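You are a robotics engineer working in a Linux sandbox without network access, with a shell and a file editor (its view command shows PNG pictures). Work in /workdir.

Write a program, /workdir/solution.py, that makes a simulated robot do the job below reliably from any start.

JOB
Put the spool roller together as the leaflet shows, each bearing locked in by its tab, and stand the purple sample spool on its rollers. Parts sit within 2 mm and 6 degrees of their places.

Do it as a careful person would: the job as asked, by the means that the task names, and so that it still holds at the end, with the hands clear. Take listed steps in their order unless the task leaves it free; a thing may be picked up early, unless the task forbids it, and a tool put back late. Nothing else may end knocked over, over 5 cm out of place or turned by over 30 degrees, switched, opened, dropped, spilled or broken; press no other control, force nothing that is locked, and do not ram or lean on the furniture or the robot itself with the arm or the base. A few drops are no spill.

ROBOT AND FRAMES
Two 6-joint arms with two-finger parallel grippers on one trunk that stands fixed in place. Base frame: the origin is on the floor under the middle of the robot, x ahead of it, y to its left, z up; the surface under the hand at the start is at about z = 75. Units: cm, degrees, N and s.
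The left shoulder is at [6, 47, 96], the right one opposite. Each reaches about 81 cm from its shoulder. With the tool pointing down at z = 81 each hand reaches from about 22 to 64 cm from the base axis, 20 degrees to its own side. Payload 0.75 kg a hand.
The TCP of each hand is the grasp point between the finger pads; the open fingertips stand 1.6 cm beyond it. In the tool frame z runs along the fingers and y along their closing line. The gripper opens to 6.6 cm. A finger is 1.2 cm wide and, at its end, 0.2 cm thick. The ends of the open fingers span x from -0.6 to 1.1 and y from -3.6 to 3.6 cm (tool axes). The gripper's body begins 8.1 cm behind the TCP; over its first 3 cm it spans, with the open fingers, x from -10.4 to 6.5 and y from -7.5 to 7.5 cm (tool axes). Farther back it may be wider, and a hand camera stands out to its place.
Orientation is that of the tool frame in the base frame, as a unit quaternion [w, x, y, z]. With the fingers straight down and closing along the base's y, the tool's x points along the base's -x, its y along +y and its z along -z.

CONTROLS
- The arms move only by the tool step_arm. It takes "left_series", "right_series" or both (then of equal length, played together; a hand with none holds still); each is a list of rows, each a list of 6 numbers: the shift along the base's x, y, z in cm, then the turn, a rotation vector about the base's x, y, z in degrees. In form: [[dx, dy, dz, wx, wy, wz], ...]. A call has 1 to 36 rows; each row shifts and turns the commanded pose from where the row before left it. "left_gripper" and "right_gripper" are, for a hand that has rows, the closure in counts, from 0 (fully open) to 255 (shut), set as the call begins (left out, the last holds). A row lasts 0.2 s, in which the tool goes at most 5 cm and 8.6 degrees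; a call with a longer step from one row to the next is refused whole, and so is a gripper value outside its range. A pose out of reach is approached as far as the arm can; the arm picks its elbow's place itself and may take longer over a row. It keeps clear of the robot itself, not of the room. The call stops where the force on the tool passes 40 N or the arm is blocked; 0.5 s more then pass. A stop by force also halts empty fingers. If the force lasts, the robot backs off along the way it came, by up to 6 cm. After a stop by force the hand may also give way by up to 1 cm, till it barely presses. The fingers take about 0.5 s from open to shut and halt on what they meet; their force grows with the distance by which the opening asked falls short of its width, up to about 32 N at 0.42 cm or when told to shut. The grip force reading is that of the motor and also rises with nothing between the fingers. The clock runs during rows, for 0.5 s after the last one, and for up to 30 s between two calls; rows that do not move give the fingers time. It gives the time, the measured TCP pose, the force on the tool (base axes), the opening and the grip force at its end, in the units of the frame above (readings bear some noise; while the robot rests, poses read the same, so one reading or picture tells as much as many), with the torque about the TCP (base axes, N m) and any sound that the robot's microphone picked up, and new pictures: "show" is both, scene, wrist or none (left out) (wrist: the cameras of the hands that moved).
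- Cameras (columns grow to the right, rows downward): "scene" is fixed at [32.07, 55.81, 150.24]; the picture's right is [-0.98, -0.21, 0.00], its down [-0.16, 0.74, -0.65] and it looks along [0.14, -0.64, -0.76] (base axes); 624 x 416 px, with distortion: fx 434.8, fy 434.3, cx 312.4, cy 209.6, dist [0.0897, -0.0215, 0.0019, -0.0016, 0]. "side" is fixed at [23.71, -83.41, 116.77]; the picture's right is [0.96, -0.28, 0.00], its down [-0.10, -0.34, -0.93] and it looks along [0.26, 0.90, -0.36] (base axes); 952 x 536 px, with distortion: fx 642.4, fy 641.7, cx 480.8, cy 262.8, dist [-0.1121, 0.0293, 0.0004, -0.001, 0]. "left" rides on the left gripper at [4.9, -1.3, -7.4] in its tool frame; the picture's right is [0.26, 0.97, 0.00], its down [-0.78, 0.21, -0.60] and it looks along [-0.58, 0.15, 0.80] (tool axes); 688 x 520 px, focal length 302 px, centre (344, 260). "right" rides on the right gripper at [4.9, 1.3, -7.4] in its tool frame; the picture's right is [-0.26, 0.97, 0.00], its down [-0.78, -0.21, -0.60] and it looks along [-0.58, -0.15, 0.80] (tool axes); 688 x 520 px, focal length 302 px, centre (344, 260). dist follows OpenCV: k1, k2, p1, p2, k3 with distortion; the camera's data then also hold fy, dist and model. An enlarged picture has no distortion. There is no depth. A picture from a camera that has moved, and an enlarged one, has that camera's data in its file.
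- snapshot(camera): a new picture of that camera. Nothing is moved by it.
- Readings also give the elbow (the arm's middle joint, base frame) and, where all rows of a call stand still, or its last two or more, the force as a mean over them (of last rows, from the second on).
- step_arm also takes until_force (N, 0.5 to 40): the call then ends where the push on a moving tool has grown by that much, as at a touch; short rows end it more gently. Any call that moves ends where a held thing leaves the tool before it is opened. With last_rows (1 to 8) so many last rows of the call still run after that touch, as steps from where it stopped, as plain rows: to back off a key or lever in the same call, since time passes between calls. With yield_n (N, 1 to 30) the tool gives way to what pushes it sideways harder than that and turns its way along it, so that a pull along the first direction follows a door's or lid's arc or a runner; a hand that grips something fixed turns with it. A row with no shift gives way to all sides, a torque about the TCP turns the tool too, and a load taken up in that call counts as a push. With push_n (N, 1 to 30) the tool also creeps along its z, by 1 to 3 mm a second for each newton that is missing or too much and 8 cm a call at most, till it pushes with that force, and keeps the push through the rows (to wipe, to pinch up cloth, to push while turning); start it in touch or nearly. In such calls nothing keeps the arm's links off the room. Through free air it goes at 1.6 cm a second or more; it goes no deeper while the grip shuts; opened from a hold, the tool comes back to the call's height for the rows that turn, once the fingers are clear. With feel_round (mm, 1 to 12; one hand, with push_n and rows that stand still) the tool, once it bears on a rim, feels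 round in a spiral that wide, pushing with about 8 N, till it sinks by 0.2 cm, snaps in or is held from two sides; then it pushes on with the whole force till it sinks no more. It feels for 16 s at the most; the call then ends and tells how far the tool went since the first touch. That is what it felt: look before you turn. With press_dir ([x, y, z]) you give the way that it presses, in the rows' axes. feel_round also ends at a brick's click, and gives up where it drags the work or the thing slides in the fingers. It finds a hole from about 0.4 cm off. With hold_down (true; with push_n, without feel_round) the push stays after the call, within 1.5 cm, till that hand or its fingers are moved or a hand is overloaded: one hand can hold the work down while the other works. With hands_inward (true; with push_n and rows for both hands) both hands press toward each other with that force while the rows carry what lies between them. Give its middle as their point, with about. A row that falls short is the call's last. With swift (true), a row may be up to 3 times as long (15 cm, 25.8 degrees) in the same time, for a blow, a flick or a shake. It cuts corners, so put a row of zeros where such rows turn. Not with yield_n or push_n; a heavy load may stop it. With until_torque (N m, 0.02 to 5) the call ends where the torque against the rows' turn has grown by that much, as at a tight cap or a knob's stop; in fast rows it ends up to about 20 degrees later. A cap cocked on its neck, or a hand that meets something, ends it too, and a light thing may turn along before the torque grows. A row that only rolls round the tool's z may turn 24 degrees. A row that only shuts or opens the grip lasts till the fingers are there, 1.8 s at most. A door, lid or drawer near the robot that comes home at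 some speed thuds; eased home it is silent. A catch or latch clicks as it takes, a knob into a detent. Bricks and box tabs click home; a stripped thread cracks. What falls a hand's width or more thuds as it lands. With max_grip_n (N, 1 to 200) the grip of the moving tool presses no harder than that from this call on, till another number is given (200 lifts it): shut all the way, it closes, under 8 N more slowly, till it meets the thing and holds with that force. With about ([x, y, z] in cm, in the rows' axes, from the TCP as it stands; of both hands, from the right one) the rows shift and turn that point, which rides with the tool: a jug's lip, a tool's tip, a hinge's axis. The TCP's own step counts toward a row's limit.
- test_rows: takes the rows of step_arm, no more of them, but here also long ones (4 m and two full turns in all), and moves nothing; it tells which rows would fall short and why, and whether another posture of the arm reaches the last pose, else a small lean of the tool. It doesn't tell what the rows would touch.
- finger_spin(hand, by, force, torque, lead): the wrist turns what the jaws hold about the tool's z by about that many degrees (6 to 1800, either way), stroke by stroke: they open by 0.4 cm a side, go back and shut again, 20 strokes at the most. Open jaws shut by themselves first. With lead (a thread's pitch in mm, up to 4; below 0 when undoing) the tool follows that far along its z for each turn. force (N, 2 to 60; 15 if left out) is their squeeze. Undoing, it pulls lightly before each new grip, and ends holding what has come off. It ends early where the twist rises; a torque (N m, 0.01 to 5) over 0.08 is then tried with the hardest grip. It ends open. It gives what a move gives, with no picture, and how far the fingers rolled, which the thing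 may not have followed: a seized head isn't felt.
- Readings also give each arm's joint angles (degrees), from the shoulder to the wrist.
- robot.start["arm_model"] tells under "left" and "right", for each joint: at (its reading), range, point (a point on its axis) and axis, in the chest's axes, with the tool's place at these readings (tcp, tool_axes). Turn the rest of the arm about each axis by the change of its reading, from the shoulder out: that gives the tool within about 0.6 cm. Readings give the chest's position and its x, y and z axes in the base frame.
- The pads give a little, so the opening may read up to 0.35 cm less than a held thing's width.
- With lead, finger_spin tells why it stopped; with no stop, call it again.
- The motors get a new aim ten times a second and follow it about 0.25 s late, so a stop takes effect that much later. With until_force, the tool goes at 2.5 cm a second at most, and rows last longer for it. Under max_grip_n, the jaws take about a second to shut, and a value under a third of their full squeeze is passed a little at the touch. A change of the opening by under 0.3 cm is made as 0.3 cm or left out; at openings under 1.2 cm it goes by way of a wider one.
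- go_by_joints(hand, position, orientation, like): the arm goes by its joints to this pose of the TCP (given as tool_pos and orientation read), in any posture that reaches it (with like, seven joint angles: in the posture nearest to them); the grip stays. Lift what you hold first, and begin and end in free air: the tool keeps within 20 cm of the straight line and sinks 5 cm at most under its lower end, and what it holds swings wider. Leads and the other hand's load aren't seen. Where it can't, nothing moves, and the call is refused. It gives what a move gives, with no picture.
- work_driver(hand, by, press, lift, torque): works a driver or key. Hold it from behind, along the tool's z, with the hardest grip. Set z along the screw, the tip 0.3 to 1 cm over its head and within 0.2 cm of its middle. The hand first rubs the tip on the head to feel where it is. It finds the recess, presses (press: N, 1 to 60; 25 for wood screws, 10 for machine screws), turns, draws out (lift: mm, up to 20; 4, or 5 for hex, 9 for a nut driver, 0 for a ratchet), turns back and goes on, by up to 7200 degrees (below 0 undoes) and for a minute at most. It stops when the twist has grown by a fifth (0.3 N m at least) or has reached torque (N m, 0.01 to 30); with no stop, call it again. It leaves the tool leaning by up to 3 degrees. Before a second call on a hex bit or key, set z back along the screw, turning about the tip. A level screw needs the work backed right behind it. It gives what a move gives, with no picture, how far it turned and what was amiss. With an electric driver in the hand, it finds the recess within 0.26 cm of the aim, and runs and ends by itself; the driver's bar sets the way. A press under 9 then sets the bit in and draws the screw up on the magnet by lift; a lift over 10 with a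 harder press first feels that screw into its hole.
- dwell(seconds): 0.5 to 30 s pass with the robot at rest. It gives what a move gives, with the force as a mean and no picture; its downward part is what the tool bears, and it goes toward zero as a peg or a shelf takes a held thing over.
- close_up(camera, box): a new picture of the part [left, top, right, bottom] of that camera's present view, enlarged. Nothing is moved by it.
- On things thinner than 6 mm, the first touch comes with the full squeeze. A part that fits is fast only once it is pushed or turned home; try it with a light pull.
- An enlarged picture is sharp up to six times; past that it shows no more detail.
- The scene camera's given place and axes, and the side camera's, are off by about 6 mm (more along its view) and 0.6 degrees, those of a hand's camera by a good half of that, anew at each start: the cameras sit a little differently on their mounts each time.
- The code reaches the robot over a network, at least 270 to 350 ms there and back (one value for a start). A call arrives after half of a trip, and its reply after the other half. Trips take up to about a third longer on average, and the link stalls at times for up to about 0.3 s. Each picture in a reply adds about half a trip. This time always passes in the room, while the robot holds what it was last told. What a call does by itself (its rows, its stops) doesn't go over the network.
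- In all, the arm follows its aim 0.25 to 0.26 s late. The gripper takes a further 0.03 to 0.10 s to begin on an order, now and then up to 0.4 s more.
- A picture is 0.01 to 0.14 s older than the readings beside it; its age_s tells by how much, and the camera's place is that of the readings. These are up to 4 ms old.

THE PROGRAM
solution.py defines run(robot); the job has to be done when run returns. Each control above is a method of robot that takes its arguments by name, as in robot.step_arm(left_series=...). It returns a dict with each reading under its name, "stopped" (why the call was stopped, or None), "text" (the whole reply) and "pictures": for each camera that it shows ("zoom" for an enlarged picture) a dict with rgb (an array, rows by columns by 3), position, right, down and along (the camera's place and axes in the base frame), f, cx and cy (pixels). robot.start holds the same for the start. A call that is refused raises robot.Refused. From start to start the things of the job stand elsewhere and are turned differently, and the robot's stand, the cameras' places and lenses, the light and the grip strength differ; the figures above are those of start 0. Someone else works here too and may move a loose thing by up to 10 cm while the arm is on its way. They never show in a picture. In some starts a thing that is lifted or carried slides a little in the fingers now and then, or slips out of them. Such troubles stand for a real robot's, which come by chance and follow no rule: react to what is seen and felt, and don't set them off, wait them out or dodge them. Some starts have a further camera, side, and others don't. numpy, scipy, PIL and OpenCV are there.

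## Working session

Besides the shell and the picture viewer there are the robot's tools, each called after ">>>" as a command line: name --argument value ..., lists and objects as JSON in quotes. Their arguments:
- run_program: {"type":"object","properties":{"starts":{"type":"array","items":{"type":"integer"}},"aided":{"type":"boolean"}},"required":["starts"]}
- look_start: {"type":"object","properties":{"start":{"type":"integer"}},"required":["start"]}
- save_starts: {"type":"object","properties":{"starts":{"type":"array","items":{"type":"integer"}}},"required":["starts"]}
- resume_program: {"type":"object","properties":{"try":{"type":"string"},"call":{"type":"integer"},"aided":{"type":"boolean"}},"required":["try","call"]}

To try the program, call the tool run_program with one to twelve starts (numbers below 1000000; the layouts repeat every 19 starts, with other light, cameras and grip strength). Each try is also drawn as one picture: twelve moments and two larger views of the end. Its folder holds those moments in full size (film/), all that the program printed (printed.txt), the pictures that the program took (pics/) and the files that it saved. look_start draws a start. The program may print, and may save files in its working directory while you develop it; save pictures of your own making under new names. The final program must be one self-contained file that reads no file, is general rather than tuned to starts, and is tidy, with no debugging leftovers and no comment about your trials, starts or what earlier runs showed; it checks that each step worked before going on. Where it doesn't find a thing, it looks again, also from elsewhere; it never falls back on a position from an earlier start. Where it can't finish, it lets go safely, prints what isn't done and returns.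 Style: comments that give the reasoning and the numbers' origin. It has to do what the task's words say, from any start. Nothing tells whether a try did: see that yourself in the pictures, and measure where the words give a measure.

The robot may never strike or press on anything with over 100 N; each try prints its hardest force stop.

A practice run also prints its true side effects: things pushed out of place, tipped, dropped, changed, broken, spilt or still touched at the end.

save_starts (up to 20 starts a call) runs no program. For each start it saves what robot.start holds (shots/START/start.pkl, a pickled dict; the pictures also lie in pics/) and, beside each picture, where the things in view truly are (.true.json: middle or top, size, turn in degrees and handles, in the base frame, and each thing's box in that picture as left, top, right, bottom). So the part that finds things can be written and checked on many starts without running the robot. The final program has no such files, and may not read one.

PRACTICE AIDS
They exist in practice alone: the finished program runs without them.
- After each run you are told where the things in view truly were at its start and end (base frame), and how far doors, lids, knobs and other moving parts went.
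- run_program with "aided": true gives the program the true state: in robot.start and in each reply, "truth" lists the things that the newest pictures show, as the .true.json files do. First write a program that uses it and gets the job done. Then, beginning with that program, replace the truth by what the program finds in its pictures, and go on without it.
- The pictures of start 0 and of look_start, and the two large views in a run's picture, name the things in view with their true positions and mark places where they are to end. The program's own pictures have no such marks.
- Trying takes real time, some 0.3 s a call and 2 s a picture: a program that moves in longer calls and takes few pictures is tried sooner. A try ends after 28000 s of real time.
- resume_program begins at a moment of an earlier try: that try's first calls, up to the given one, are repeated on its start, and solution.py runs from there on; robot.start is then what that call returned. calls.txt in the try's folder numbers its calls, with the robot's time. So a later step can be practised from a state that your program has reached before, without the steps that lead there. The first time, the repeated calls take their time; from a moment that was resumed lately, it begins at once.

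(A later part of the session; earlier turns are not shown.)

```bash
cd /workdir/dev; cat src/00*.py src/10_geo.py src/20_shapes.py 2>/dev/null
```

```text
"""Put the spool roller together as the leaflet shows and stand the sample spool on it."""
import collections
import copy
import functools
import itertools
import math

import cv2
import numpy as np
from scipy.ndimage import gaussian_filter1d
from scipy.spatial import ConvexHull

X, Y, UP = np.eye(3)
RAD = math.pi / 180


def rot(vector):
    """The rotation matrix of a rotation vector in degrees."""
    return cv2.Rodrigues(np.asarray(vector, float) * RAD)[0]


def rotvec(R):
    return cv2.Rodrigues(np.ascontiguousarray(R))[0].ravel() / RAD


def pose(turn=(0, 0, 0), at=(0, 0, 0)):
    """A 4 x 4 pose from a rotation (matrix or vector) and a place."""
    T = np.eye(4)
    T[:3, :3] = turn if np.ndim(turn) == 2 else rot(turn)
    T[:3, 3] = at
    return T


def inv(T):
    return pose(T[:3, :3].T, -T[:3, :3].T @ T[:3, 3])


def carry(T, points):
    return np.asarray(points) @ T[:3, :3].T + T[:3, 3]


def nudge(T, step):
    """T shifted by step[:3] and turned in place by step[3:], both along the outer axes."""
    return pose(rot(step[3:]) @ T[:3, :3], T[:3, 3] + step[:3])


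def shifted(T, by):
    return pose(T[:3, :3], T[:3, 3] + by)


def back_off(T, by):
    return T @ pose(at=(0, 0, -by))


def about(pivot, turn, by=(0, 0, 0)):
    """The motion that turns about a point and then shifts."""
    return pose(turn, np.add(pivot, by)) @ pose(at=np.negative(pivot))


def heading(T):
    return math.atan2(T[1, 0], T[0, 0]) / RAD


def level(T, z):
    """T set upright at that height."""
    return pose((0, 0, heading(T)), (*T[:2, 3], z))


def apart(T, T0):
    """The nudge that takes T0 to T."""
    return np.concatenate([T[:3, 3] - T0[:3, 3], rotvec(T[:3, :3] @ T0[:3, :3].T)])


def unit(v):
    return v / (np.linalg.norm(v, axis=-1, keepdims=True) + 1e-12)


def norm(v):
    return float(np.linalg.norm(v))


def angle(a, b):
    return math.acos(np.clip(unit(a) @ unit(b), -1, 1)) / RAD


def spread(sigmas, T=None, pivot=None):
    """The covariance of a nudge of T, from deviations along and about the axes of pivot."""
    cov = np.diag(np.square(sigmas, dtype=float))
    if T is None:
        return cov
    pivot = T if pivot is None else pivot
    A = np.kron(np.eye(2), pivot[:3, :3])
    A[:3, 3:] = np.cross(pivot[:3, :3].T, T[:3, 3] - pivot[:3, 3]).T * RAD
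    return A @ cov @ A.T


def blurred(info, cov):
    """What is left of an information matrix once an error of covariance cov is added."""
    return info - info @ np.linalg.solve(info + np.linalg.inv(cov), info)


def fuse(expected, cov, seen, info):
    """Weigh a pose seen against one expected; gives the result and their misfit in deviations."""
    miss = apart(seen, expected)
    step = np.linalg.solve(np.linalg.inv(cov) + info, info @ miss)
    return nudge(expected, step), math.sqrt(max(0.0, miss @ blurred(info, cov) @ miss))


AXES = {'x': (1, 2, 0), 'y': (2, 0, 1), 'z': (0, 1, 2)}


def lift(axis, flat, height):
    """Points in space from points in the plane across an axis."""
    points = np.zeros((len(flat), 3))
    a, b, c = AXES[axis]
    points[:, a], points[:, b], points[:, c] = flat[:, 0], flat[:, 1], height
    return points


def polygon(centre, radius, corners):
    turn = (np.arange(corners) + 0.5) * 2 * np.pi / corners
    return np.c_[np.cos(turn), np.sin(turn)] * radius + centre


def hull(points):
    """The planes (normal, distance) of the convex body round these points."""
    return np.unique(np.round(ConvexHull(points).equations * [1, 1, 1, -1], 6) + 0.0, axis=0)


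def drum(axis, centre, radius, start, end):
    flat = polygon(centre, radius, 48 if radius > 3 else 24)
    return hull(np.vstack([lift(axis, flat, start), lift(axis, flat, end)]))


class Shape:
    """A body of convex pieces, each less an optional convex cut, with points along its edges."""

    def __init__(self, spacing):
        self.spacing = spacing
        self.pieces, self.drums, self.lines = [], [], []

    def line(self, a, b, drawn=False):
        a, b = np.array(a, float), np.array(b, float)
        n = max(1, round(norm(b - a) / self.spacing))
        self.lines.append((a + np.outer((np.arange(n) + 0.5) / n, b - a),
                           np.tile(unit(b - a), (n, 1)), np.full(n, drawn)))

    def circle(self, axis, centre, radius, height, drawn=False):
        rim = polygon(0, 1, max(12, round(2 * np.pi * radius / self.spacing)))
        self.lines.append((lift(axis, rim * radius + centre, height),
                           lift(axis, rim[:, ::-1] * [-1, 1], 0), np.full(len(rim), drawn)))

    def loft(self, bottom, top, cut=None, edges=True):
        self.pieces.append((hull(np.vstack([bottom, top])), cut))
        for i in range(len(top) if edges else 0):
            self.line(bottom[i - 1], bottom[i])
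            self.line(top[i - 1], top[i])
            self.line(bottom[i], top[i])

    def prism(self, axis, corners, start, end, **options):
        corners = np.array(corners, float)
        self.loft(lift(axis, corners, start), lift(axis, corners, end), **options)

    def box(self, x0, x1, y0, y1, z0, z1, **options):
        self.prism('z', [(x0, y0), (x1, y0), (x1, y1), (x0, y1)], z0, z1, **options)

    def cylinder(self, axis, centre, radius, start, end, cut=None, rims=True):
        self.pieces.append((drum(axis, centre, radius, start, end), cut))
        for height in (start, end) if rims else ():
            self.circle(axis, centre, radius, height)
        n = max(2, round(abs(end - start) / self.spacing))
        self.drums.append((axis, np.array(centre, float), radius,
                           start + (np.arange(n) + 0.5) / n * (end - start)))

    def done(self):
        """Keep the points on real edges: a small ring round those is not half full, nor all."""
        points, tangents, drawn = map(np.concatenate, zip(*self.lines))
        a = unit(np.cross(tangents, np.eye(3)[np.abs(tangents).argmin(1)]))
        ring = polygon(0, 1, 16)
        ring = a[:, None] * ring[:, :1] + np.cross(tangents, a)[:, None] * ring[:, 1:]
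        solid = self.distance(points[:, None] + 0.03 * ring) < 1e-6
        count = solid.sum(1)
        keep = drawn | ((count > 0) & (count <= 6)) | ((count >= 10) & (count <= 14))
        first = np.unique(np.round(points / 0.02).astype(int), axis=0, return_index=True)[1]
        keep &= np.isin(np.arange(len(points)), first)
        self.points, self.tangents = points[keep], tangents[keep]
        self.outward = unit((ring * ~solid[..., None]).sum(1)[keep])
        self.skin = np.vstack([self.points] + [
            lift(axis, polygon(centre, radius, 12), height)
            for axis, centre, radius, heights in self.drums for height in heights[::4]])
        self.low, self.high = self.skin.min(0), self.skin.max(0)
        self.centre = (self.low + self.high) / 2
        self.radius = np.linalg.norm(self.skin - self.centre, axis=1).max()
        return self

    def distance(self, points):
        """How far points lie outside the body; too little off corners, which errs safe."""
        nearest = np.full(points.shape[:-1], np.inf)
        for planes, cut in self.pieces:
            d = (points @ planes[:, :3].T - planes[:, 3]).max(-1)
            if cut is not None:
                d = np.maximum(d, -(points @ cut[:, :3].T - cut[:, 3]).max(-1))
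            nearest = np.minimum(nearest, d)
        return nearest

    def nearest(self, points, far):
        """The least distance of these points, if it is under far."""
        near = points[((points > self.low - far) & (points < self.high + far)).all(1)]
        return min(far, self.distance(near).min()) if len(near) else far

    def edges(self, eye):
        """Points, tangents and outward ways of all edges, with the round sides seen from eye."""
        found = [(self.points, self.tangents, self.outward)]
        for axis, centre, radius, heights in self.drums:
            x, y = eye[list(AXES[axis][:2])] - centre
            for side in (-1, 1):
                turn = math.atan2(y, x) + side * math.acos(radius / max(radius, math.hypot(x, y)))
                way = np.tile([math.cos(turn), math.sin(turn)], (len(heights), 1))
                found.append((lift(axis, centre + radius * way, heights),
                              lift(axis, 0 * way, 1), lift(axis, way, 0)))
        return map(np.concatenate, zip(*found))

    def hides(self, eye, points):
        """Which of the sight lines from eye to points pass through the body."""
        rays = (points - eye).astype(np.float32)
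        along = np.clip(rays @ (self.centre - eye) / (rays * rays).sum(1), 0, 1)
        near = np.linalg.norm(eye + along[:, None] * rays - self.centre, axis=1) < self.radius + 0.3
        hidden = np.zeros(len(points), bool)

        def span(planes, rays):
            slope = planes[:, :3].astype(np.float32) @ rays.T + np.float32(1e-12)
            t = (planes[:, 3] - planes[:, :3] @ eye).astype(np.float32)[:, None] / slope
            return np.where(slope < 0, t, 0).max(0), np.where(slope > 0, t, 1).min(0).clip(max=1)

        for planes, cut in self.pieces:
            left = np.flatnonzero(near & ~hidden)
            if not len(left):
                break
            enter, leave = span(planes, rays[left])
            hit = enter < leave
            if cut is not None and hit.any():
                cut_enter, cut_leave = span(cut, rays[left[hit]])
                hit[hit] = (cut_enter > enter[hit]) | (cut_leave < leave[hit])
            hidden[left[hit]] = True
        return hidden


class Group:
    """Several (shape, pose) as one rigid shape, to be fitted to a picture together."""

    def __init__(self, members):
        self.members = members
        skin = np.vstack([carry(T, shape.skin) for shape, T in members])
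        self.centre = (skin.min(0) + skin.max(0)) / 2
        self.radius = np.linalg.norm(skin - self.centre, axis=1).max()

    def edges(self, eye):
        found = []
        for shape, T in self.members:
            points, tangents, outward = shape.edges(carry(inv(T), eye))
            found.append((carry(T, points), tangents @ T[:3, :3].T, outward @ T[:3, :3].T))
        return map(np.concatenate, zip(*found))

    def hides(self, eye, points):
        return np.any([shape.hides(carry(inv(T), eye), carry(inv(T), points)) for shape, T in self.members], axis=0)


def clearance(bodies, others, far=1.0):
    """The least gap between two lists of (shape, pose) and to the table, if it is under far."""
    for shape, T in bodies:
        middle = carry(T, shape.centre)
        if middle[2] - shape.radius < TABLE + far:
            far = min(far, (shape.skin @ T[2, :3]).min() + T[2, 3] - TABLE)
        for other, U in others:
            if far > 0 and norm(carry(U, other.centre) - middle) < shape.radius + other.radius + far:
                between = inv(U) @ T
                far = other.nearest(carry(between, shape.skin), far)
                far = shape.nearest(carry(inv(between), other.skin), far)
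    return far


TABLE, TRAY_FLOOR = 75.0, 75.4
SEAT_X, SEAT_Z = 3.0, 3.4
SLOT_Y, SLOT_FLOOR, BASE_TOP = 3.65, 0.4, 1.3
HOLE_X = -5.64


def frame_shape():
    """Origin under the middle of the plate; x along it, y toward the housings, z up."""
    s = Shape(0.25)
    t = 0.567
    s.box(-5.2, 5.2, -t, t, 0, 1.4)
    for m in (-1, 1):
        c, seat = m * SEAT_X, (SEAT_Z, m * SEAT_X)
        pocket = drum('y', seat, 1.12, t - 0.72, 3)
        for k, end in ((m, m * 5.2), (-m, 0)):
            s.prism('y', [(1.4, end), (5, end), (5, c + k * 0.587), (4.8, c + k * 0.417),
                          (1.4, c + k * 0.417)], -t, t, cut=pocket)
            s.box(c + k * 1.525, c + k * 1.9, t, 1.189, 2.8, 4.98)
            s.box(c + k * 1.213, c + k * 1.525, 0.93, 1.189, 2.8, 4.98)
            s.line((c + k * 0.934, t, 2.8), (c + k * 0.934, 1.937, 2.8))
        s.box(c - 0.417, c + 0.417, -t, t, 1.4, 2.98, cut=pocket)
        s.box(c - 1.9, c + 1.9, t, 1.937, 1.9, 2.8, cut=drum('y', seat, 1.11, t - 0.01, 3))
        for radius, y in ((1.12, t), (1.12, t - 0.72), (1.11, 1.937)):
            s.circle('y', seat, radius, y)
    return s.done()


def tab_shape():
    """Origin under the middle of the blade; x along its width, z up to the rounded head."""
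    s = Shape(0.15)
    s.box(-1.5, 1.5, -0.15, 0.15, 0, 2.4)
    r = 0.1
    low, high = np.array([-1.1, -0.6, 2.4]) + r, np.array([1.1, 0.6, 3.6]) - r
    for axis, (a, b, c) in AXES.items():
        grown = np.eye(3)[c] * r
        s.box(*np.c_[low - grown, high + grown].ravel(), edges=False)
        for centre in itertools.product((low[a], high[a]), (low[b], high[b])):
            s.cylinder(axis, centre, r, low[c], high[c], rims=False)
    return s.done()


def bearing_shape():
    """A 608 bearing about the y axis, with the rims of its red seal."""
    s = Shape(0.15)
    s.cylinder('y', (0, 0), 1.1, -0.35, 0.35, cut=drum('y', (0, 0), 0.4, -1, 1))
    for y, radius in itertools.product((-0.35, 0.35), (0.4, 0.6, 0.925)):
        s.circle('y', (0, 0), radius, y, drawn=True)
    return s.done()


def roller_shape():
    """Body, flanges and stubs about the y axis."""
    s = Shape(0.2)
    s.cylinder('y', (0, 0), 0.9, -2.7, 2.7)
    for m in (-1, 1):
        s.cylinder('y', (0, 0), 1.3, m * 2.7, m * 3.0)
        s.cylinder('y', (0, 0), 0.39, m * 3.0, m * 4.15)
    return s.done()


def guide_shape():
    """Origin under the post; the ring's axis lies along x."""
    s = Shape(0.15)
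    s.box(-0.5, 0.5, -0.6, 0.6, 0, 2.9)
    s.cylinder('x', (0, 3.6), 1.0, -0.5, 0.5, cut=drum('x', (0, 3.6), 0.45, -1, 1))
    for x in (-0.5, 0.5):
        s.circle('x', (0, 3.6), 0.45, x)
    return s.done()


def base_shape():
    """Origin under the middle; the slots run along x, and the square hole lies at -x."""
    s = Shape(0.3)
    s.box(-6.6, 6.6, -6.5, 6.5, 0, SLOT_FLOOR, edges=False)
    for m in (-1, 1):
        for y0, y1 in ((0.62, 3.03), (4.27, 6.5)):
            s.box(-6.6, 6.6, m * y0, m * y1, 0, BASE_TOP, edges=False)
        for k in (-1, 1):
            s.box(k * 5.24, k * 6.6, m * 3.03, m * 4.27, 0, BASE_TOP, edges=False)
            s.line((k * 5.24, m * 3.03, BASE_TOP), (k * 5.24, m * 4.27, BASE_TOP))
            s.line((-5.24, m * (SLOT_Y + k * 0.62), BASE_TOP), (5.24, m * (SLOT_Y + k * 0.62), BASE_TOP))
        s.box(m * 6.6, HOLE_X + m * 0.52, -0.62, 0.62, 0, BASE_TOP, edges=False)
        s.line((HOLE_X - 0.52, m * 0.62, BASE_TOP), (HOLE_X + 0.52, m * 0.62, BASE_TOP))
        s.line((HOLE_X + m * 0.52, -0.62, BASE_TOP), (HOLE_X + m * 0.52, 0.62, BASE_TOP))
        for z in (0, BASE_TOP):
            s.line((m * 6.6, -5.9, z), (m * 6.6, 5.9, z), drawn=True)
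            s.line((-6, m * 6.5, z), (6, m * 6.5, z), drawn=True)
    return s.done()


def spool_shape():
    """Flanges and wound filament about the y axis."""
    s = Shape(0.5)
    hub = drum('y', (0, 0), 2.7, -4, 4)
    s.cylinder('y', (0, 0), 5.7, -2.21, 2.21, cut=hub)
    for m in (-1, 1):
        s.cylinder('y', (0, 0), 6.6, m * 2.21, m * 2.5, cut=hub)
        s.circle('y', (0, 0), 2.7, m * 2.5)
    return s.done()


def rails_shape(inner, outer, half_length, height):
    """Two low rails along y, on which a round part lies."""
    s = Shape(0.25)
    for m in (-1, 1):
        s.box(m * inner, m * outer, -half_length, half_length, 0, height)
    return s.done()


def holder_shape(half_x, half_y, wall, height):
    """A low wall round the place of a part on a tray."""
    s = Shape(0.25)
    for m in (-1, 1):
        s.box(-half_x - wall, half_x + wall, m * half_y, m * (half_y + wall), 0, height)
        s.box(m * half_x, m * (half_x + wall), -half_y, half_y, 0, height)
    return s.done()


# Cross-sections of a finger in the tool's axes, from the tip back: z, x from and to, y from and to.
# Its inner face leans, so the tip touches first.
FINGER = [(1.6, -0.145, 0.85, 0, 0.155), (-2.5, -1.65, 1.64, 0.4, 2.0),
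          (-3.6, -2.6, 2.6, 0.5, 3.1), (-8.1, -2.7, 2.7, 0.9, 3.6)]


def finger_sections(side, gap=0.0):
    return [np.array([(x1, y0, z), (x0, y0, z), (x0, y1, z), (x1, y1, z)]) * [1, side, 1] + [0, side * gap / 2, 0]
            for z, x0, x1, y0, y1 in FINGER]


def finger_shape(side):
    s = Shape(0.2)
    sections = finger_sections(side)
    s.loft(*sections[:2])
    s.spacing = 1.0
    s.loft(np.vstack(sections[1:3]), sections[3], edges=False)
    for i, k in itertools.product(range(4), (2, 3)):
        s.line(sections[k][i], sections[k][i - 1], drawn=True)
        s.line(sections[k][i], sections[k - 1][i], drawn=True)
    return s.done()


def fingertips_shape(gap):
    """The ends of both fingers, whose straight edges show where the camera sits."""
    s = Shape(0.15)
    for side in (-1, 1):
        tip, middle = finger_sections(side, gap)[:2]
        s.loft(tip, middle, edges=False)
        for i in range(4):
            s.line(tip[i - 1], tip[i], drawn=True)
            s.line(tip[i], tip[i] + 0.7 * (middle[i] - tip[i]), drawn=True)
    return s.done()


def palm_shape():
    """The gripper's body, its camera and the wrist."""
    s = Shape(0.8)
    s.box(-2.4, 2.4, -7.6, 7.6, -10.4, -7.7)
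    s.box(2.4, 6.6, -2.5, 2.5, -9.9, -7.1)
    s.box(-10.8, 3, -2.7, 2.7, -14.4, -9.9)
    s.box(-4, 4, -4, 4, -24, -14.4)
    return s.done()


def block(*bounds):
    s = Shape(2.0)
    s.box(*bounds)
    return s.done()


def tray_shape():
    s = holder_shape(9.5, 16.0, 0.5, 0.9)
    s.box(-10, 10, -16.5, 16.5, -0.4, 0, edges=False)
    return s


FINGERS = {side: finger_shape(side) for side in (-1, 1)}
PALM = palm_shape()
FOREARM_BODY = block(-3, 3, -3, 3, 0, 30)
STAND = block(0, 12.5, -60, 60, 76, 92)
CLUTTER = block(20, 24, -60, 60, TABLE, 100)
```

```bash
cd /workdir/dev; cat src/30_arm.py
```

```text
UPPER_ARM, FOREARM, HAND = 30.594, 30.0, 20.0
ELBOW_BEND = 11.31
DOWN = np.diag([-1.0, 1.0, -1.0])
OPEN, PAD_X = 6.6, 0.35
PAD = np.array([PAD_X, 0, 1.2])
VIEW, FOCAL = np.array([688, 520]), 302.3
STIFFNESS = np.array([43, 265, 227, 78, 37, 10.4]) * 100 * RAD
DEAD_BAND = np.array([0.2, 0.72, 0.43, 0.1, 0.1, 0.3])
WEIGHT = np.array([[0, 0, 0, 0], [1.0, 0.46, 0.09, 0], [0, 0.62, 0, 0], [0, 0, 0.63, 0], [0, 0, 0.52, 0], [0, 0, 0, -0.23]])


class Stopped(Exception):
    """A move ended early."""


def play(orders, gap=None):
    """Send joint aims, a row each, to one arm or to both: orders is {arm: aims}."""
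    rows = {arm: arm.rows(aims) for arm, aims in orders.items()}
    grips = {} if gap is None else {arm.name + '_gripper': round(255 * (1 - min(gap, OPEN) / OPEN)) for arm in orders}
    first = next(iter(orders))
    for i in range(0, len(rows[first]), 36):
        reply = first.robot.step_arm(**{arm.name + '_series': rows[arm][i:i + 36] for arm in orders}, **grips)
        for arm, aims in orders.items():
            arm.read(reply)
            arm.aim = aims[:i + 36][-1]
        if reply['stopped']:
            for arm in orders:
                arm.take_aim()
            raise Stopped(reply['stopped'])


class Arm:
    """One arm, moved in true poses: its readings are corrected by what its camera has seen."""

    def __init__(self, robot, name):
        self.robot, self.name = robot, name
        self.side = 1 if name == 'left' else -1
        self.shoulder = np.array([6.0, 47.0 * self.side, 96.0])
        self.signs = np.array([-self.side, 1, 1, -self.side, 1, -self.side])
        self.read(robot.start)
        self.aim = self.q.copy()
        self.sag = np.zeros(6)
        self.held, self.hold, self.grasp = None, None, None
        self.drawn_mount = inv(self.read_pose) @ camera_pose(robot.start['pictures'][name])
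        self.set_errors(np.zeros(18))

    def set_errors(self, errors):
        """Offsets of the six joints, of the arm's foot (a nudge) and of the camera on its mount."""
        self.errors = errors
        self.foot = nudge(pose(at=self.shoulder), errors[6:12]) @ pose(at=-self.shoulder)
        self.mount = nudge(self.drawn_mount, errors[12:])

    def links(self, q):
        """The tool's pose by the drawing, with each joint's axis and a point on it."""
        a = q * self.signs
        turned = rot((0, 0, a[0]))
        forearm = turned @ rot((0, a[1] + a[2], 0))
        rolled = forearm @ rot((0, 0, a[3]))
        R = rolled @ rot((0, a[4], 0)) @ rot((0, 0, a[5]))
        elbow = self.shoulder + UPPER_ARM * (turned @ rot((0, a[1] + ELBOW_BEND, 0)))[:, 2]
        wrist = elbow + FOREARM * forearm[:, 2]
        axes = np.array([UP, turned[:, 1], turned[:, 1], forearm[:, 2], rolled[:, 1], R[:, 2]])
        points = np.array([self.shoulder, self.shoulder, elbow, wrist, wrist, wrist])
        return pose(R, wrist + HAND * R[:, 2]), axes * self.signs[:, None], points

    def solve(self, T, least_bend=0.0):
        """The joint angles (elbow up) of a pose by the drawing; the arm stretches out if too far."""
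        x, y, z = T[:3, 3] - HAND * T[:3, 2] - self.shoulder
        cos = (x * x + y * y + z * z - UPPER_ARM ** 2 - FOREARM ** 2) / (2 * UPPER_ARM * FOREARM)
        bend = max(least_bend * RAD, math.acos(min(1.0, max(-1.0, cos))))
        heading = math.atan2(y, x)
        rise = math.atan2(math.hypot(x, y), z) - math.atan2(
            FOREARM * math.sin(bend), UPPER_ARM + FOREARM * math.cos(bend))
        M = (rot((0, 0, heading / RAD)) @ rot((0, (rise + bend) / RAD, 0))).T @ T[:3, :3]
        q = np.array([heading, rise, bend, math.atan2(M[1, 2], M[0, 2]),
                      math.acos(min(1.0, max(-1.0, M[2, 2]))), math.atan2(M[2, 1], -M[2, 0])])
        return q / RAD * self.signs + [0, -ELBOW_BEND, ELBOW_BEND, 0, 0, 0]

    def tool_at(self, q):
        return self.foot @ self.links(q + self.errors[:6])[0]

    def joints_for(self, T):
        return self.solve(inv(self.foot) @ T, 15) - self.errors[:6]

    def room(self, T):
        """By how many degrees the joints keep inside their working ranges at this pose."""
        q = self.joints_for(T)
        stretch = norm(T[:3, 3] - HAND * T[:3, 2] - carry(self.foot, self.shoulder))
        return min(np.min(q - [-60, -60, 0, -110, 18, -168]), np.min([130, 67, 160, 110, 121, 168] - q),
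                   6 * (59.8 - stretch))

    @property
    def tool(self):
        return self.tool_at(self.q)

    def read(self, reply):
        w, *v = reply[self.name + '_orientation']
        turn = unit(np.array(v)) * 2 * math.atan2(norm(v), w) / RAD
        self.read_pose = pose(turn, reply[self.name + '_tool_pos'])
        self.q = self.solve(self.read_pose)
        self.gap = reply[self.name + '_finger_gap']
        self.force = np.array(reply[self.name + '_contact_force'])
        self.reply = reply

    def rows(self, aims):
        poses = [self.links(q)[0] for q in [self.aim, *aims]]
        return [apart(b, a).tolist() for a, b in zip(poses, poses[1:])]

    def take_aim(self):
        """Give the arm its own pose as its aim, so that the aim is known again."""
        self.aim = self.q.copy()
        self.read(self.robot.go_by_joints(hand=self.name, position=list(self.reply[self.name + '_tool_pos']),
                                          orientation=list(self.reply[self.name + '_orientation'])))

    def droop(self, q):
        """How far the aims must lead the joints to carry the arm's weight."""
        T, axes, points = self.links(q)
        levers = np.array([unit(points[2] - points[1]), unit(points[3] - points[2]), T[:3, 2], T[:3, 0]])
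        return self.sag + (axes * (WEIGHT @ np.cross(levers, UP))).sum(1)

    def pressing(self, T, force, rows=3):
        """Aims that lead to T and beyond it by as much as makes the soft joints push with that force."""
        q = self.joints_for(T)
        _, axes, points = self.links(q)
        bend = np.cross(axes, carry(T, PAD) - points) @ force / STIFFNESS
        goal = q + self.droop(q) + bend + np.clip(bend, -DEAD_BAND, DEAD_BAND)
        return [self.aim + (goal - self.aim) * (i + 1) / rows for i in range(rows)] + [goal]

    def press(self, force):
        play({self: self.pressing(self.tool, force)})

    def follow(self, path, speed=2.5, rest=2, learn=0.25, gap=None):
        """Move through joint angles in free air, at most speed cm a row, and learn the sag."""
        aims, before, last = [], self.q, self.aim
        for q in path:
            way = np.clip((q - before) / 0.1, -1, 1)
            goal = q + self.droop(q) + DEAD_BAND * way
            step = apart(self.links(goal)[0], self.links(last)[0])
            n = math.ceil(max(norm(step[:3]) / speed, np.abs(goal - last).max() / (2.4 * speed),
                              norm(step[3:]) / 6.5, 1e-6))
            aims += [last + (goal - last) * (i + 1) / n for i in range(n)]
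            start, before, last = before, q, goal
        play({self: aims + [last] * rest}, gap)
        slack = self.aim - self.q - self.droop(self.q)
        moved = np.abs(self.q - start) > 0.12
        expected = np.where(moved, DEAD_BAND * np.sign(self.q - start), np.clip(slack, -DEAD_BAND, DEAD_BAND))
        self.sag += (slack - expected) * learn

    def line(self, T, start=None):
        """Joint angles along the straight way to T."""
        start = self.tool if start is None else start
        step = apart(T, start)
        n = math.ceil(max(norm(step[:3]) / 2.0, norm(step[3:]) / 5, 1e-6))
        return [self.joints_for(nudge(start, step * (i + 1) / n)) for i in range(n)]

    def move(self, T, **options):
        self.follow(self.line(T), **options)

    def glide(self, *poses, speed=0.25):
        """Move slowly through these poses, on a way where the tool may touch something."""
        path = [q for a, b in zip((self.tool, *poses), poses) for q in self.line(b, a)]
        self.follow(path, speed, rest=1, learn=0)

    def settle(self, T, point=PAD):
        """Correct until a point of the tool is where it would be at T; the joints scatter by 1 mm."""
        for _ in range(3):
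            if norm((carry(self.tool, point) - carry(T, point)) * [1, 1, 0.6]) < 0.1:
                break
            self.follow([self.joints_for(T)], rest=1)

    def grip(self, gap):
        play({self: [self.aim] * 4}, gap)

    def fingers(self, T=None, gap=None):
        """The fingers as (shape, pose), with the tool at T."""
        T, gap = self.tool if T is None else T, self.gap if gap is None else gap
        return [(shape, T @ pose(at=(0, side * gap / 2, 0))) for side, shape in FINGERS.items()]

    def bulk(self, T):
        """The gripper's body and the forearm as (shape, pose), with the tool at T."""
        _, axes, points = self.links(self.joints_for(T) + self.errors[:6])
        along = unit(points[3] - points[2])
        forearm = self.foot @ pose(np.array([np.cross(axes[2], along), axes[2], along]).T, points[2])
        return [(PALM, T), (FOREARM_BODY, forearm)]

    def load(self, T):
        return [(self.held.shape, T @ self.hold)] if self.held else []

    def body(self, T, gap):
        return self.fingers(T, gap) + self.bulk(T) + self.load(T)

    def picture(self, point=None, radius=None):
        """A picture of the whole view, or an enlarged one of that radius round a point."""
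        if point is None:
            reply = self.robot.snapshot(camera=self.name)
        else:
            x, y, z = carry(inv(self.tool @ self.mount), point)
            z = max(z, 1.0)
            half = VIEW / 2 * np.clip(radius * FOCAL / z / (VIEW[1] / 2), 1 / 6, 1)
            middle = np.clip(VIEW / 2 + np.array([x, y]) * FOCAL / z, half, VIEW - half)
            reply = self.robot.close_up(camera=self.name, box=[round(v) for v in (*(middle - half), *(middle + half))])
        raw, = reply['pictures'].values()
        # The arm creeps a little between calls; the camera's given place tells how far.
        self.q = self.solve(camera_pose(raw) @ inv(self.drawn_mount))
        return Picture(raw, self.tool @ self.mount, self.fingers() + self.load(self.tool))
```

```bash
cd /workdir/dev; cat src/40_vision.py src/50_kinds.py src/60_calib.py
```

```text
LOOSE = spread([0.5, 0.5, 0.4, 6, 6, 6])


def camera_pose(raw):
    return pose(rotvec(np.array([raw['right'], raw['down'], raw['along']], float).T), raw['position'])


class View:
    """What a hand camera sees from a pose; f and centre are those of the picture, in pixels."""

    def __init__(self, camera, f=FOCAL, centre=VIEW / 2):
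        self.camera, self.f, self.centre = camera, f, centre

    def project(self, points):
        p = carry(inv(self.camera), points)
        return p[..., :2] / np.maximum(p[..., 2:], 0.1) * self.f + self.centre

    def rays(self, pixels):
        flat = (np.asarray(pixels) - self.centre) / self.f
        return np.concatenate([flat, np.ones(flat.shape[:-1] + (1,))], -1) @ self.camera[:3, :3].T

    def on_level(self, pixels, z):
        rays = self.rays(pixels)
        return self.camera[:3, 3] + rays * (z - self.camera[2, 3]) / np.minimum(rays[..., 2:], -1e-3)

    def scale(self, point):
        """Pixels a centimetre at that place."""
        return self.f / max(1.0, (point - self.camera[:3, 3]) @ self.camera[:3, 2])

    def hidden(self, points, others):
        hidden = np.zeros(len(points), bool)
        for shape, T in others:
            back = inv(T)
            hidden |= shape.hides(carry(back, self.camera[:3, 3]), carry(back, points))
        return hidden

    def outline(self, shape, T, others=(), most=2000):
        """The edge points in view, their pixels and the edges' normals in the picture."""
        points, tangents, outward = (a[::1 + len(a) // most] for a in shape.edges(carry(inv(T), self.camera[:3, 3])))
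        outside, ahead, points = (carry(T, p) for p in (points + 0.03 * outward, points + 1e-3 * tangents, points))
        pixels = self.project(points)
        along = self.project(ahead) - pixels
        # An edge that points at the camera has no direction to speak of.
        seen = np.linalg.norm(along, axis=1) > 0.25e-3 * self.scale(carry(T, shape.centre))
        seen &= (pixels > 3).all(1) & (pixels < VIEW - 4).all(1)
        seen[seen] = ~self.hidden(outside[seen], [(shape, T), *others])
        return points[seen], pixels[seen], unit(along[seen])[:, ::-1] * [-1, 1]

    def in_view(self, shape, T, others):
        """The share of the shape's outline that is in the picture and not hidden by others."""
        points, _, outward = shape.edges(carry(inv(T), self.camera[:3, 3]))
        points = carry(T, (points + 0.03 * outward)[::3])
        points = points[~self.hidden(points, [(shape, T)])]
        pixels = self.project(points)
        return np.mean((pixels > 3).all(1) & (pixels < VIEW - 4).all(1) & ~self.hidden(points, others))


class Picture(View):
    """A hand camera's picture, with the camera's true pose and the fingers in front of it."""

    def __init__(self, raw, camera, fingers):
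        super().__init__(camera, raw['f'], np.array([raw['cx'], raw['cy']]))
        self.rgb, self.fingers = raw['rgb'], fingers
        # The root evens out the contrast of edges on dark and on bright things.
        self.image = np.sqrt(self.rgb.astype(np.float32) + 4)

    def steps(self, pixels, normals, reach):
        """Places and strengths of the colour steps along each normal, within reach pixels."""
        offsets = np.arange(-reach, reach + 1.0)
        lines = pixels[:, None] + offsets[:, None] * normals[:, None] - 0.5
        along = (normals[:, ::-1] * [1, -1])[:, None]
        profile = sum(cv2.remap(self.image, (lines + k * along).astype(np.float32), None, cv2.INTER_LINEAR,
                                borderMode=cv2.BORDER_REPLICATE) for k in (-1.7, 0, 1.7)) / 3
        slope = np.linalg.norm(gaussian_filter1d(profile, 1.0, axis=1, order=1, mode='nearest'), axis=2)
        left, middle, right = slope[:, :-2], slope[:, 1:-1], slope[:, 2:]
        exact = 0.5 * (left - right) / np.minimum(left - 2 * middle + right, -1e-6)
        peak = (middle > left) & (middle >= right) & (middle > 0.07)
        return offsets[1:-1] + np.clip(exact, -0.5, 0.5), np.minimum(middle, 0.8) * peak

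    def fit(self, shape, T, cov, others=(), reach=10.0):
        """Lay the shape's edges on the picture's, with T and cov as what is known beforehand.

        Gives the pose, what the picture tells of it (an information matrix) and the share of
        the edge points that lie on an edge.
        """
        known, prior = T, np.linalg.inv(cov)
        info, share = np.zeros((6, 6)), 0.0
        for width in np.geomspace(reach, 1.2, 2 + round(2.5 * math.log(reach))):
            points, pixels, normals = self.outline(shape, T, others)
            if len(points) < 12:
                return T, np.zeros((6, 6)), 0.0
            p = carry(inv(self.camera), points)
            pull = np.c_[normals, -(normals * p[:, :2]).sum(1) / p[:, 2]] * self.f / p[:, 2:]
            pull = pull @ self.camera[:3, :3].T
            J = np.c_[pull, np.cross(points - T[:3, 3], pull) * RAD]
            places, strengths = self.steps(pixels, normals, int(2.5 * width) + 3)
            off, step, rows = apart(T, known), np.zeros(6), np.arange(len(J))
            for _ in range(5):
                weights = strengths * np.exp(-0.5 * ((places - (J @ step)[:, None]) / width) ** 2)
                best = weights.argmax(1)
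                weight, place = weights[rows, best] / width ** 2, places[rows, best]
                info = J.T @ (J * weight[:, None])
                step = np.linalg.solve(info + prior, J.T @ (weight * place) - prior @ off)
            T = nudge(T, step)
            share = np.mean((np.abs(place - J @ step) < 1.5) & (strengths[rows, best] > 0.1))
        return T, info, share

    @functools.lru_cache(8)
    def maps(self, kind, shrink):
        """How well the picture shows an edge in each of eight directions, and the kind's colour."""
        small = cv2.resize(self.image, None, fx=shrink, fy=shrink, interpolation=cv2.INTER_AREA)
        dx, dy = (cv2.Sobel(small, cv2.CV_32F, a, 1 - a) / 8 for a in (1, 0))
        maps = []
        for turn in np.arange(8) * np.pi / 8:
            across = np.linalg.norm(dx * math.cos(turn) + dy * math.sin(turn), axis=2)
            along = np.linalg.norm(dx * math.sin(turn) - dy * math.cos(turn), axis=2)
            edge = np.clip((across - 1.2 * along) / 0.35, 0, 1)
            maps.append(cv2.blur(cv2.dilate(edge, np.ones((3, 3))), (3, 3)) - 0.5 * cv2.blur(edge, (15, 15)))
        maps.append(cv2.resize(self.colour(kind), small.shape[1::-1], interpolation=cv2.INTER_AREA))
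        return np.array(maps, np.float32)

    @functools.lru_cache(8)
    def colour(self, kind):
        """Where the picture has the colour of this kind of part, from 0 to 1."""
        smooth = cv2.blur(self.rgb, (3, 3))
        hue, saturation, value = cv2.split(cv2.cvtColor(smooth, cv2.COLOR_RGB2HSV_FULL).astype(np.float32))
        if kind.colour == 'black':
            return np.float32(value < 0.55 * np.percentile(value, 85))
        if kind.colour == 'white':
            # The bench and the trays are yellowish, whatever the camera's colour cast.
            blue, bright = (smooth[..., 2] + 12.0) / (smooth[..., 1] + 12.0), value > 0.5 * np.percentile(value, 85)
            return np.float32(np.clip((blue - np.median(blue[bright])) / 0.05, 0, 1) * bright * (saturation < 90))
        low, high = kind.colour
        return np.float32(((hue * 360 / 256 - low) % 360 < high - low) & (saturation > 110) & (value > 20))

    def spots(self, kind, T, others=()):
        """The pixels at which a part at T must show its colour."""
        points = carry(T, kind.spots)
        pixels = self.project(points[~self.hidden(points, [*others] + [(kind.shape, T)] * kind.painted)])
        return pixels[((pixels > 0) & (pixels < VIEW - 1)).all(1)]

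    def coloured(self, kind, T, others=()):
        x, y = self.spots(kind, T, others).astype(int).T
        return self.colour(kind)[y, x].mean() if len(x) > 2 else 0.0

    def search(self, kind, poses, reach, others=()):
        """These poses with scores, each shifted by up to reach cm to where edges and colour agree."""
        shape = kind.shape
        scale = self.scale(carry(poses[0], shape.centre))
        shrink = min(1.0, 1.25 ** round(math.log(kind.detail / scale, 1.25)))
        maps = self.maps(kind, shrink)
        r = math.ceil(reach * scale * shrink)
        limit = np.array(maps.shape[:0:-1]) - 1
        windows = np.lib.stride_tricks.sliding_window_view(np.pad(maps, ((0, 0), (r, r), (r, r))),
                                                           (2 * r + 1, 2 * r + 1), axis=(1, 2))
        found = []
        for T in poses:
            _, pixels, normals = self.outline(shape, T, others, 250)
            spots = self.spots(kind, T, others)
            if len(pixels) < 25:
                continue
            ways = np.round(np.arctan2(normals[:, 1], normals[:, 0]) / (np.pi / 8)).astype(int) % 8
            (x, y), (u, v) = (np.clip(p * shrink, 0, limit).astype(int).T for p in (pixels, spots))
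            score = windows[ways, y, x].sum(0) / (len(x) + 8) + 0.5 * windows[8, v, u].sum(0) / (len(u) + 1)
            shift = (np.array(np.unravel_index(score.argmax(), score.shape)[::-1]) - r) / shrink
            middle = carry(T, shape.centre)
            found.append((score.max(), shifted(T, self.on_level(self.project(middle) + shift, middle[2]) - middle)))
        return sorted(found, key=lambda f: -f[0])

    def candidates(self, kind, floor):
        """Likely places of such a part on the floor: where its colour gathers."""
        height = floor + kind.height / 2
        scale = self.scale(self.on_level(self.centre, height))
        amount = cv2.GaussianBlur(self.colour(kind), (0, 0), min(25.0, 0.25 * kind.shape.radius * scale))
        places = []
        for _ in range(40):
            y, x = np.unravel_index(amount.argmax(), amount.shape)
            if amount[y, x] < kind.least_colour:
                break
            place = self.on_level(np.array([x, y]), height)
            cv2.circle(amount, (int(x), int(y)), max(3, int(0.9 * kind.shape.radius * self.scale(place))), 0, -1)
            places.append(place)
        return places

    def best_fit(self, shape, starts, cov, others):
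        """The best fit from several poses. The size of a thing tells its distance only to about 1 %."""
        fits = []
        for T in starts:
            width = np.clip(0.3 * self.scale(carry(T, shape.centre)), 4, 14)
            fits.append(self.fit(shape, T, cov, others, reach=width))
        T, info, share = max(fits, key=lambda fit: fit[2])
        sight = np.r_[carry(T, shape.centre) - self.camera[:3, 3], 0, 0, 0]
        return T, blurred(info, spread([0.01] * 3 + [0.1] * 3) + np.outer(sight, sight) * 0.01 ** 2), share

    def match(self, kind, poses, reach, others, tries=4):
        """Search round these poses and fit the best few."""
        found = [T for _, T in self.search(kind, poses, reach, self.fingers)[:tries]]
        return self.best_fit(kind.shape, found + poses[:1], LOOSE, others)


class Kind:
    """A kind of part: its shape, its colour and the ways in which it can rest on a floor."""

    def __init__(self, name, shape, rests, colour, detail, spots=None, least_colour=0.3):
        self.name, self.shape, self.colour, self.detail = name, shape, colour, detail
        self.least_colour, self.height = least_colour, shape.high[2] - shape.low[2]
        # The colour shows at spots on the surface or, if the part is all of that colour, throughout.
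        self.painted = spots is not None
        grid = np.random.default_rng(0).uniform(shape.low, shape.high, (1000, 3))
        self.spots = spots if self.painted else grid[shape.distance(grid) < -0.05][:60]
        self.rests = []
        for turn, period in rests:
            points = carry(pose(turn), shape.skin)
            self.rests.append((pose(turn, -np.r_[(rot(turn) @ shape.centre)[:2], points[:, 2].min()]), period))

    def settled(self, T, floor):
        """The pose nearest to T in which the part rests on that floor."""
        up = T[:3, :3] @ min((rest[2, :3] for rest, _ in self.rests), key=lambda up: angle(up, T[2, :3]))
        T = about(carry(T, self.shape.centre), unit(np.cross(up, UP)) * angle(up, UP)) @ T
        return shifted(T, UP * (floor - carry(T, self.shape.points)[:, 2].min()))

    def poses(self, place, step=12, rests=None):
        return [pose((0, 0, yaw), place) @ rest for rest, period in self.rests[:rests] for yaw in np.arange(0, period, step)]


FRAME = Kind('frame', frame_shape(), [((0, 0, 0), 360), ((90, 0, 0), 360), ((-90, 0, 0), 360)], (4, 32), 7)
ROLLER = Kind('roller', roller_shape(), [((0, 0, 0), 180)], 'white', 9)
BEARING = Kind('bearing', bearing_shape(), [((0, 0, 0), 180), ((90, 0, 0), 1)], (-25, 12), 18,
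               np.vstack([lift('y', polygon(0, 0.76, 16), y) for y in (-0.36, 0.36)]), 0.05)
TAB = Kind('tab', tab_shape(), [((79.3, 0, 0), 360), ((0, 0, 0), 180), ((180, 0, 0), 180)], (205, 245), 12)
GUIDE = Kind('guide', guide_shape(), [((0, 0, 0), 180), ((0, 90, 0), 360), ((84, 0, 0), 360)], (100, 155), 12)
SPOOL = Kind('spool', spool_shape(), [((0, 0, 0), 180), ((90, 0, 0), 1)], (255, 305), 5,
             np.vstack([lift('y', polygon(0, 5.75, 24), y) for y in (-1.4, 0, 1.4)]))
BASE = Kind('base', base_shape(), [((0, 0, 0), 360)], 'black', 6)
FRAME_HOLDER = holder_shape(5.25, 0.6, 0.3, 0.8)
TRAY, TRAY_Y = tray_shape(), 13.02
SURE = 0.7
PARTS = {FRAME: 2, SPOOL: 1, BASE: 1, TAB: 4, GUIDE: 1, ROLLER: 2, BEARING: 4}
# What is fixed on a tray: (shape, x, y), from the holder of its frame, with y toward the tray's middle.
ON_BOTH = [(FRAME_HOLDER, 0, 0), (TRAY, 0, TRAY_Y), (rails_shape(0.85, 1.25, 3.5, 0.25), 6.2, 9.02),
           *[(holder_shape(0.8, 0.37, 0.3, 0.35), x, 6.02) for x in (0, -5)],
           *[(holder_shape(1.53, 0.18, 0.3, 0.8), x, 10.82) for x in (0, -5.5)]]
FIXTURES = [[(shape, pose(at=(x * side, y, 0))) for shape, x, y in ON_BOTH + [own]]
            for side, own in ((1, (holder_shape(0.57, 0.68, 0.28, 0.67), 0, 21.02)),
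                              (-1, (rails_shape(2.35, 2.85, 3.0, 0.5), 0, 21.82)))]


def grasp_pose(point, closing, ahead, depth):
    """The tool's pose with the middle of its pads on point and its tips depth beyond that."""
    R = np.array([np.cross(closing, ahead), closing, ahead]).T
    return pose(R, point - R @ (PAD_X, 0, 1.6 - depth))


Grasp = collections.namedtuple('Grasp', 'pose width gap cost')


def fan(point, closing, width, depth, leans, cost=0.0, slacks=(0.9, 0.5), ahead=-UP):
    """Grasps on one pair of faces that lean about the closing line, the camera on either side."""
    return [Grasp(grasp_pose(np.array(point), m * closing, rot(closing * lean) @ ahead, depth), width, width + slack, cost + 1.5 * i)
            for lean in leans for m in (1, -1) for i, slack in enumerate(slacks)]


GRASPS = {
    BASE: fan((0, 0, 1.0), Y, 6.06, 0.3, (0, -15, 15), 0, [0.54]) + fan((0, 0, 1.15), Y, 6.06, 0.25, (-30, 30, -42, 42), 0, [0.54]),
    FRAME: fan((0, 0, 4.4), Y, 1.13, 0.55, [0], 0, [1.2]) + fan((0, 0, 4.75), Y, 1.13, 0.45, (-12, 12), 0.5, [1.2])
    + [g for x in (-1.45, 1.45) for g in fan((x, 0.31, 4.5), Y, 1.76, 0.6, (-35, -20, 20, 35), 1.5, [1.2])]
    + [g for x in (-4.3, 4.3) for g in fan((x, 0, 4.7), X, 1.78, 0.35, (-45, 45), 6, [0.4])],
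    ROLLER: fan((0, 0, 0), X, 1.8, 0.45, (0, 12, 24, 36)),
    BEARING: fan((0, 0.4, 0), X, 2.2, 0.35, (-25, -17, -33)) + fan((0, 0.4, 0), X, 2.2, 0.25, (-45, -55), 1)
    + fan((0, 0, 0.5), Y, 0.7, 0.3, [0], 1),
    TAB: fan((0, 0, 3.1), X, 2.2, 0.35, (0, 15)) + fan((0, 0, 3.25), X, 2.2, 0.25, (30, 40, 50, 60))
    + fan((0, 0, 3.35), X, 2.2, 0.25, (75, 90, 105, 120)) + fan((0, 0, 3.0), Y, 1.2, 0.4, (0, 15, 30), 0.3)
    + [g for lean in (-35, -20, 0, 20, 35) for g in fan((0.3 * np.sign(lean), 0.17 + 0.5 * abs(math.sin(lean * RAD)), 3.0), UP, 1.2, 0, [lean], 2, [1.0], -Y)],
    GUIDE: fan((0, 0, 3.75), X, 1.0, 0.6, (0, 15, 30, 45)) + fan((0, 0, 3.6), Y, 2.0, 0.35, (0, 15, 30, 45), 1),
    SPOOL: fan((0, 0, 5.4), Y, 5.0, 0.9, (0, 15, 30, 42), 0, [1.6]),
}
FLIPS = [np.eye(4), pose((0, 0, 180))]
SPINS = [pose((0, spin, 0)) @ flip for spin in range(-180, 180, 12) for flip in FLIPS]
TURNS = {BASE: FLIPS[:1], FRAME: FLIPS[:1], ROLLER: SPINS, BEARING: SPINS, TAB: FLIPS, GUIDE: FLIPS, SPOOL: FLIPS}


class Thing:
    """A part at pose T. Once it is built in, seat is its pose on the base."""

    def __init__(self, kind, T):
        self.kind, self.shape, self.T, self.seat = kind, kind.shape, T, None

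    @property
    def centre(self):
        return carry(self.T, self.shape.centre)


def joined(kind, members):
    """Several (shape, pose) as a kind of their own, to be sought by the colour of kind."""
    group = copy.copy(kind)
    group.shape = Group(members)
    group.spots = np.vstack([np.zeros((0, 3))] + [carry(T, kind.spots) for shape, T in members if shape is kind.shape])
    return group


ERROR_SIGMAS = np.array([1.5, 1, 1, 2.5, 2.5, 2, 0.6, 0.6, 1.0, 0.4, 0.4, 0.4, 0.25, 0.25, 0.3, 0.4, 0.4, 0.4])


def swing(axes, points, place):
    """The nudges, as columns, that a degree about each of these axes gives to a thing at place."""
    return np.vstack([np.cross(axes, place - points).T * RAD, np.transpose(axes)])


class Calibration:
    """Finds both arms' errors from many views of things that stand still (least squares)."""

    def __init__(self, arms):
        self.arms = arms
        self.marks, self.views = [], []

    def add_mark(self, T):
        """A thing whose height and tilt are known, as it rests on a floor."""
        self.marks.append([T, T])
        return len(self.marks) - 1

    def add_view(self, arm, mark, camera, T, info, slack):
        """Note a fit; mark None stands for the arm's own fingers, which belong at its tool."""
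        back = np.kron(np.eye(2), camera[:3, :3])
        self.views.append((arm, arm.q.copy(), mark, inv(camera) @ T, back.T @ blurred(info, slack) @ back))

    def solve(self):
        """Gives each view's misfit, in deviations."""
        sigmas = np.r_[ERROR_SIGMAS, ERROR_SIGMAS, [9, 9, 0.03, 0.4, 0.4, 20] * len(self.marks)]
        for _ in range(4):
            off = np.concatenate([arm.errors for arm in self.arms] + [apart(*mark) for mark in self.marks])
            A, b, misfits = np.diag(sigmas ** -2.0), -off / sigmas ** 2, []
            for arm, q, mark, seen, info in self.views:
                tool, axes, points = arm.links(q + arm.errors[:6])
                tool = arm.foot @ tool
                camera = tool @ arm.mount
                T, J = camera @ seen, np.zeros((6, len(sigmas)))
                mine = J[:, 18 * self.arms.index(arm):]
                mine[:3, 12:15] = tool[:3, :3]
                mine[:, 15:18] = swing(tool[:3, :3].T, camera[:3, 3], T[:3, 3])
                if mark is not None:
                    mine[:, :6] = swing(axes, points, T[:3, 3])
                    mine[:3, 6:9] = np.eye(3)
                    mine[:, 9:12] = swing(np.eye(3), arm.shoulder, T[:3, 3])
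                    J[:, 36 + 6 * mark:42 + 6 * mark] = -np.eye(6)
                miss = apart(T, tool if mark is None else self.marks[mark][0])
                turn = np.kron(np.eye(2), camera[:3, :3])
                weight = turn @ info @ turn.T
                misfits.append(math.sqrt(max(0, miss @ weight @ miss) / 6))
                weight = weight / (1 + (misfits[-1] / 2) ** 2)
                A += J.T @ weight @ J
                b -= J.T @ weight @ miss
            step = np.linalg.solve(A, b)
            for i, arm in enumerate(self.arms):
                arm.set_errors(arm.errors + step[18 * i:18 * i + 18])
            for mark, move in zip(self.marks, step[36:].reshape(-1, 6)):
                mark[0] = nudge(mark[0], move)
        return np.array(misfits)
```

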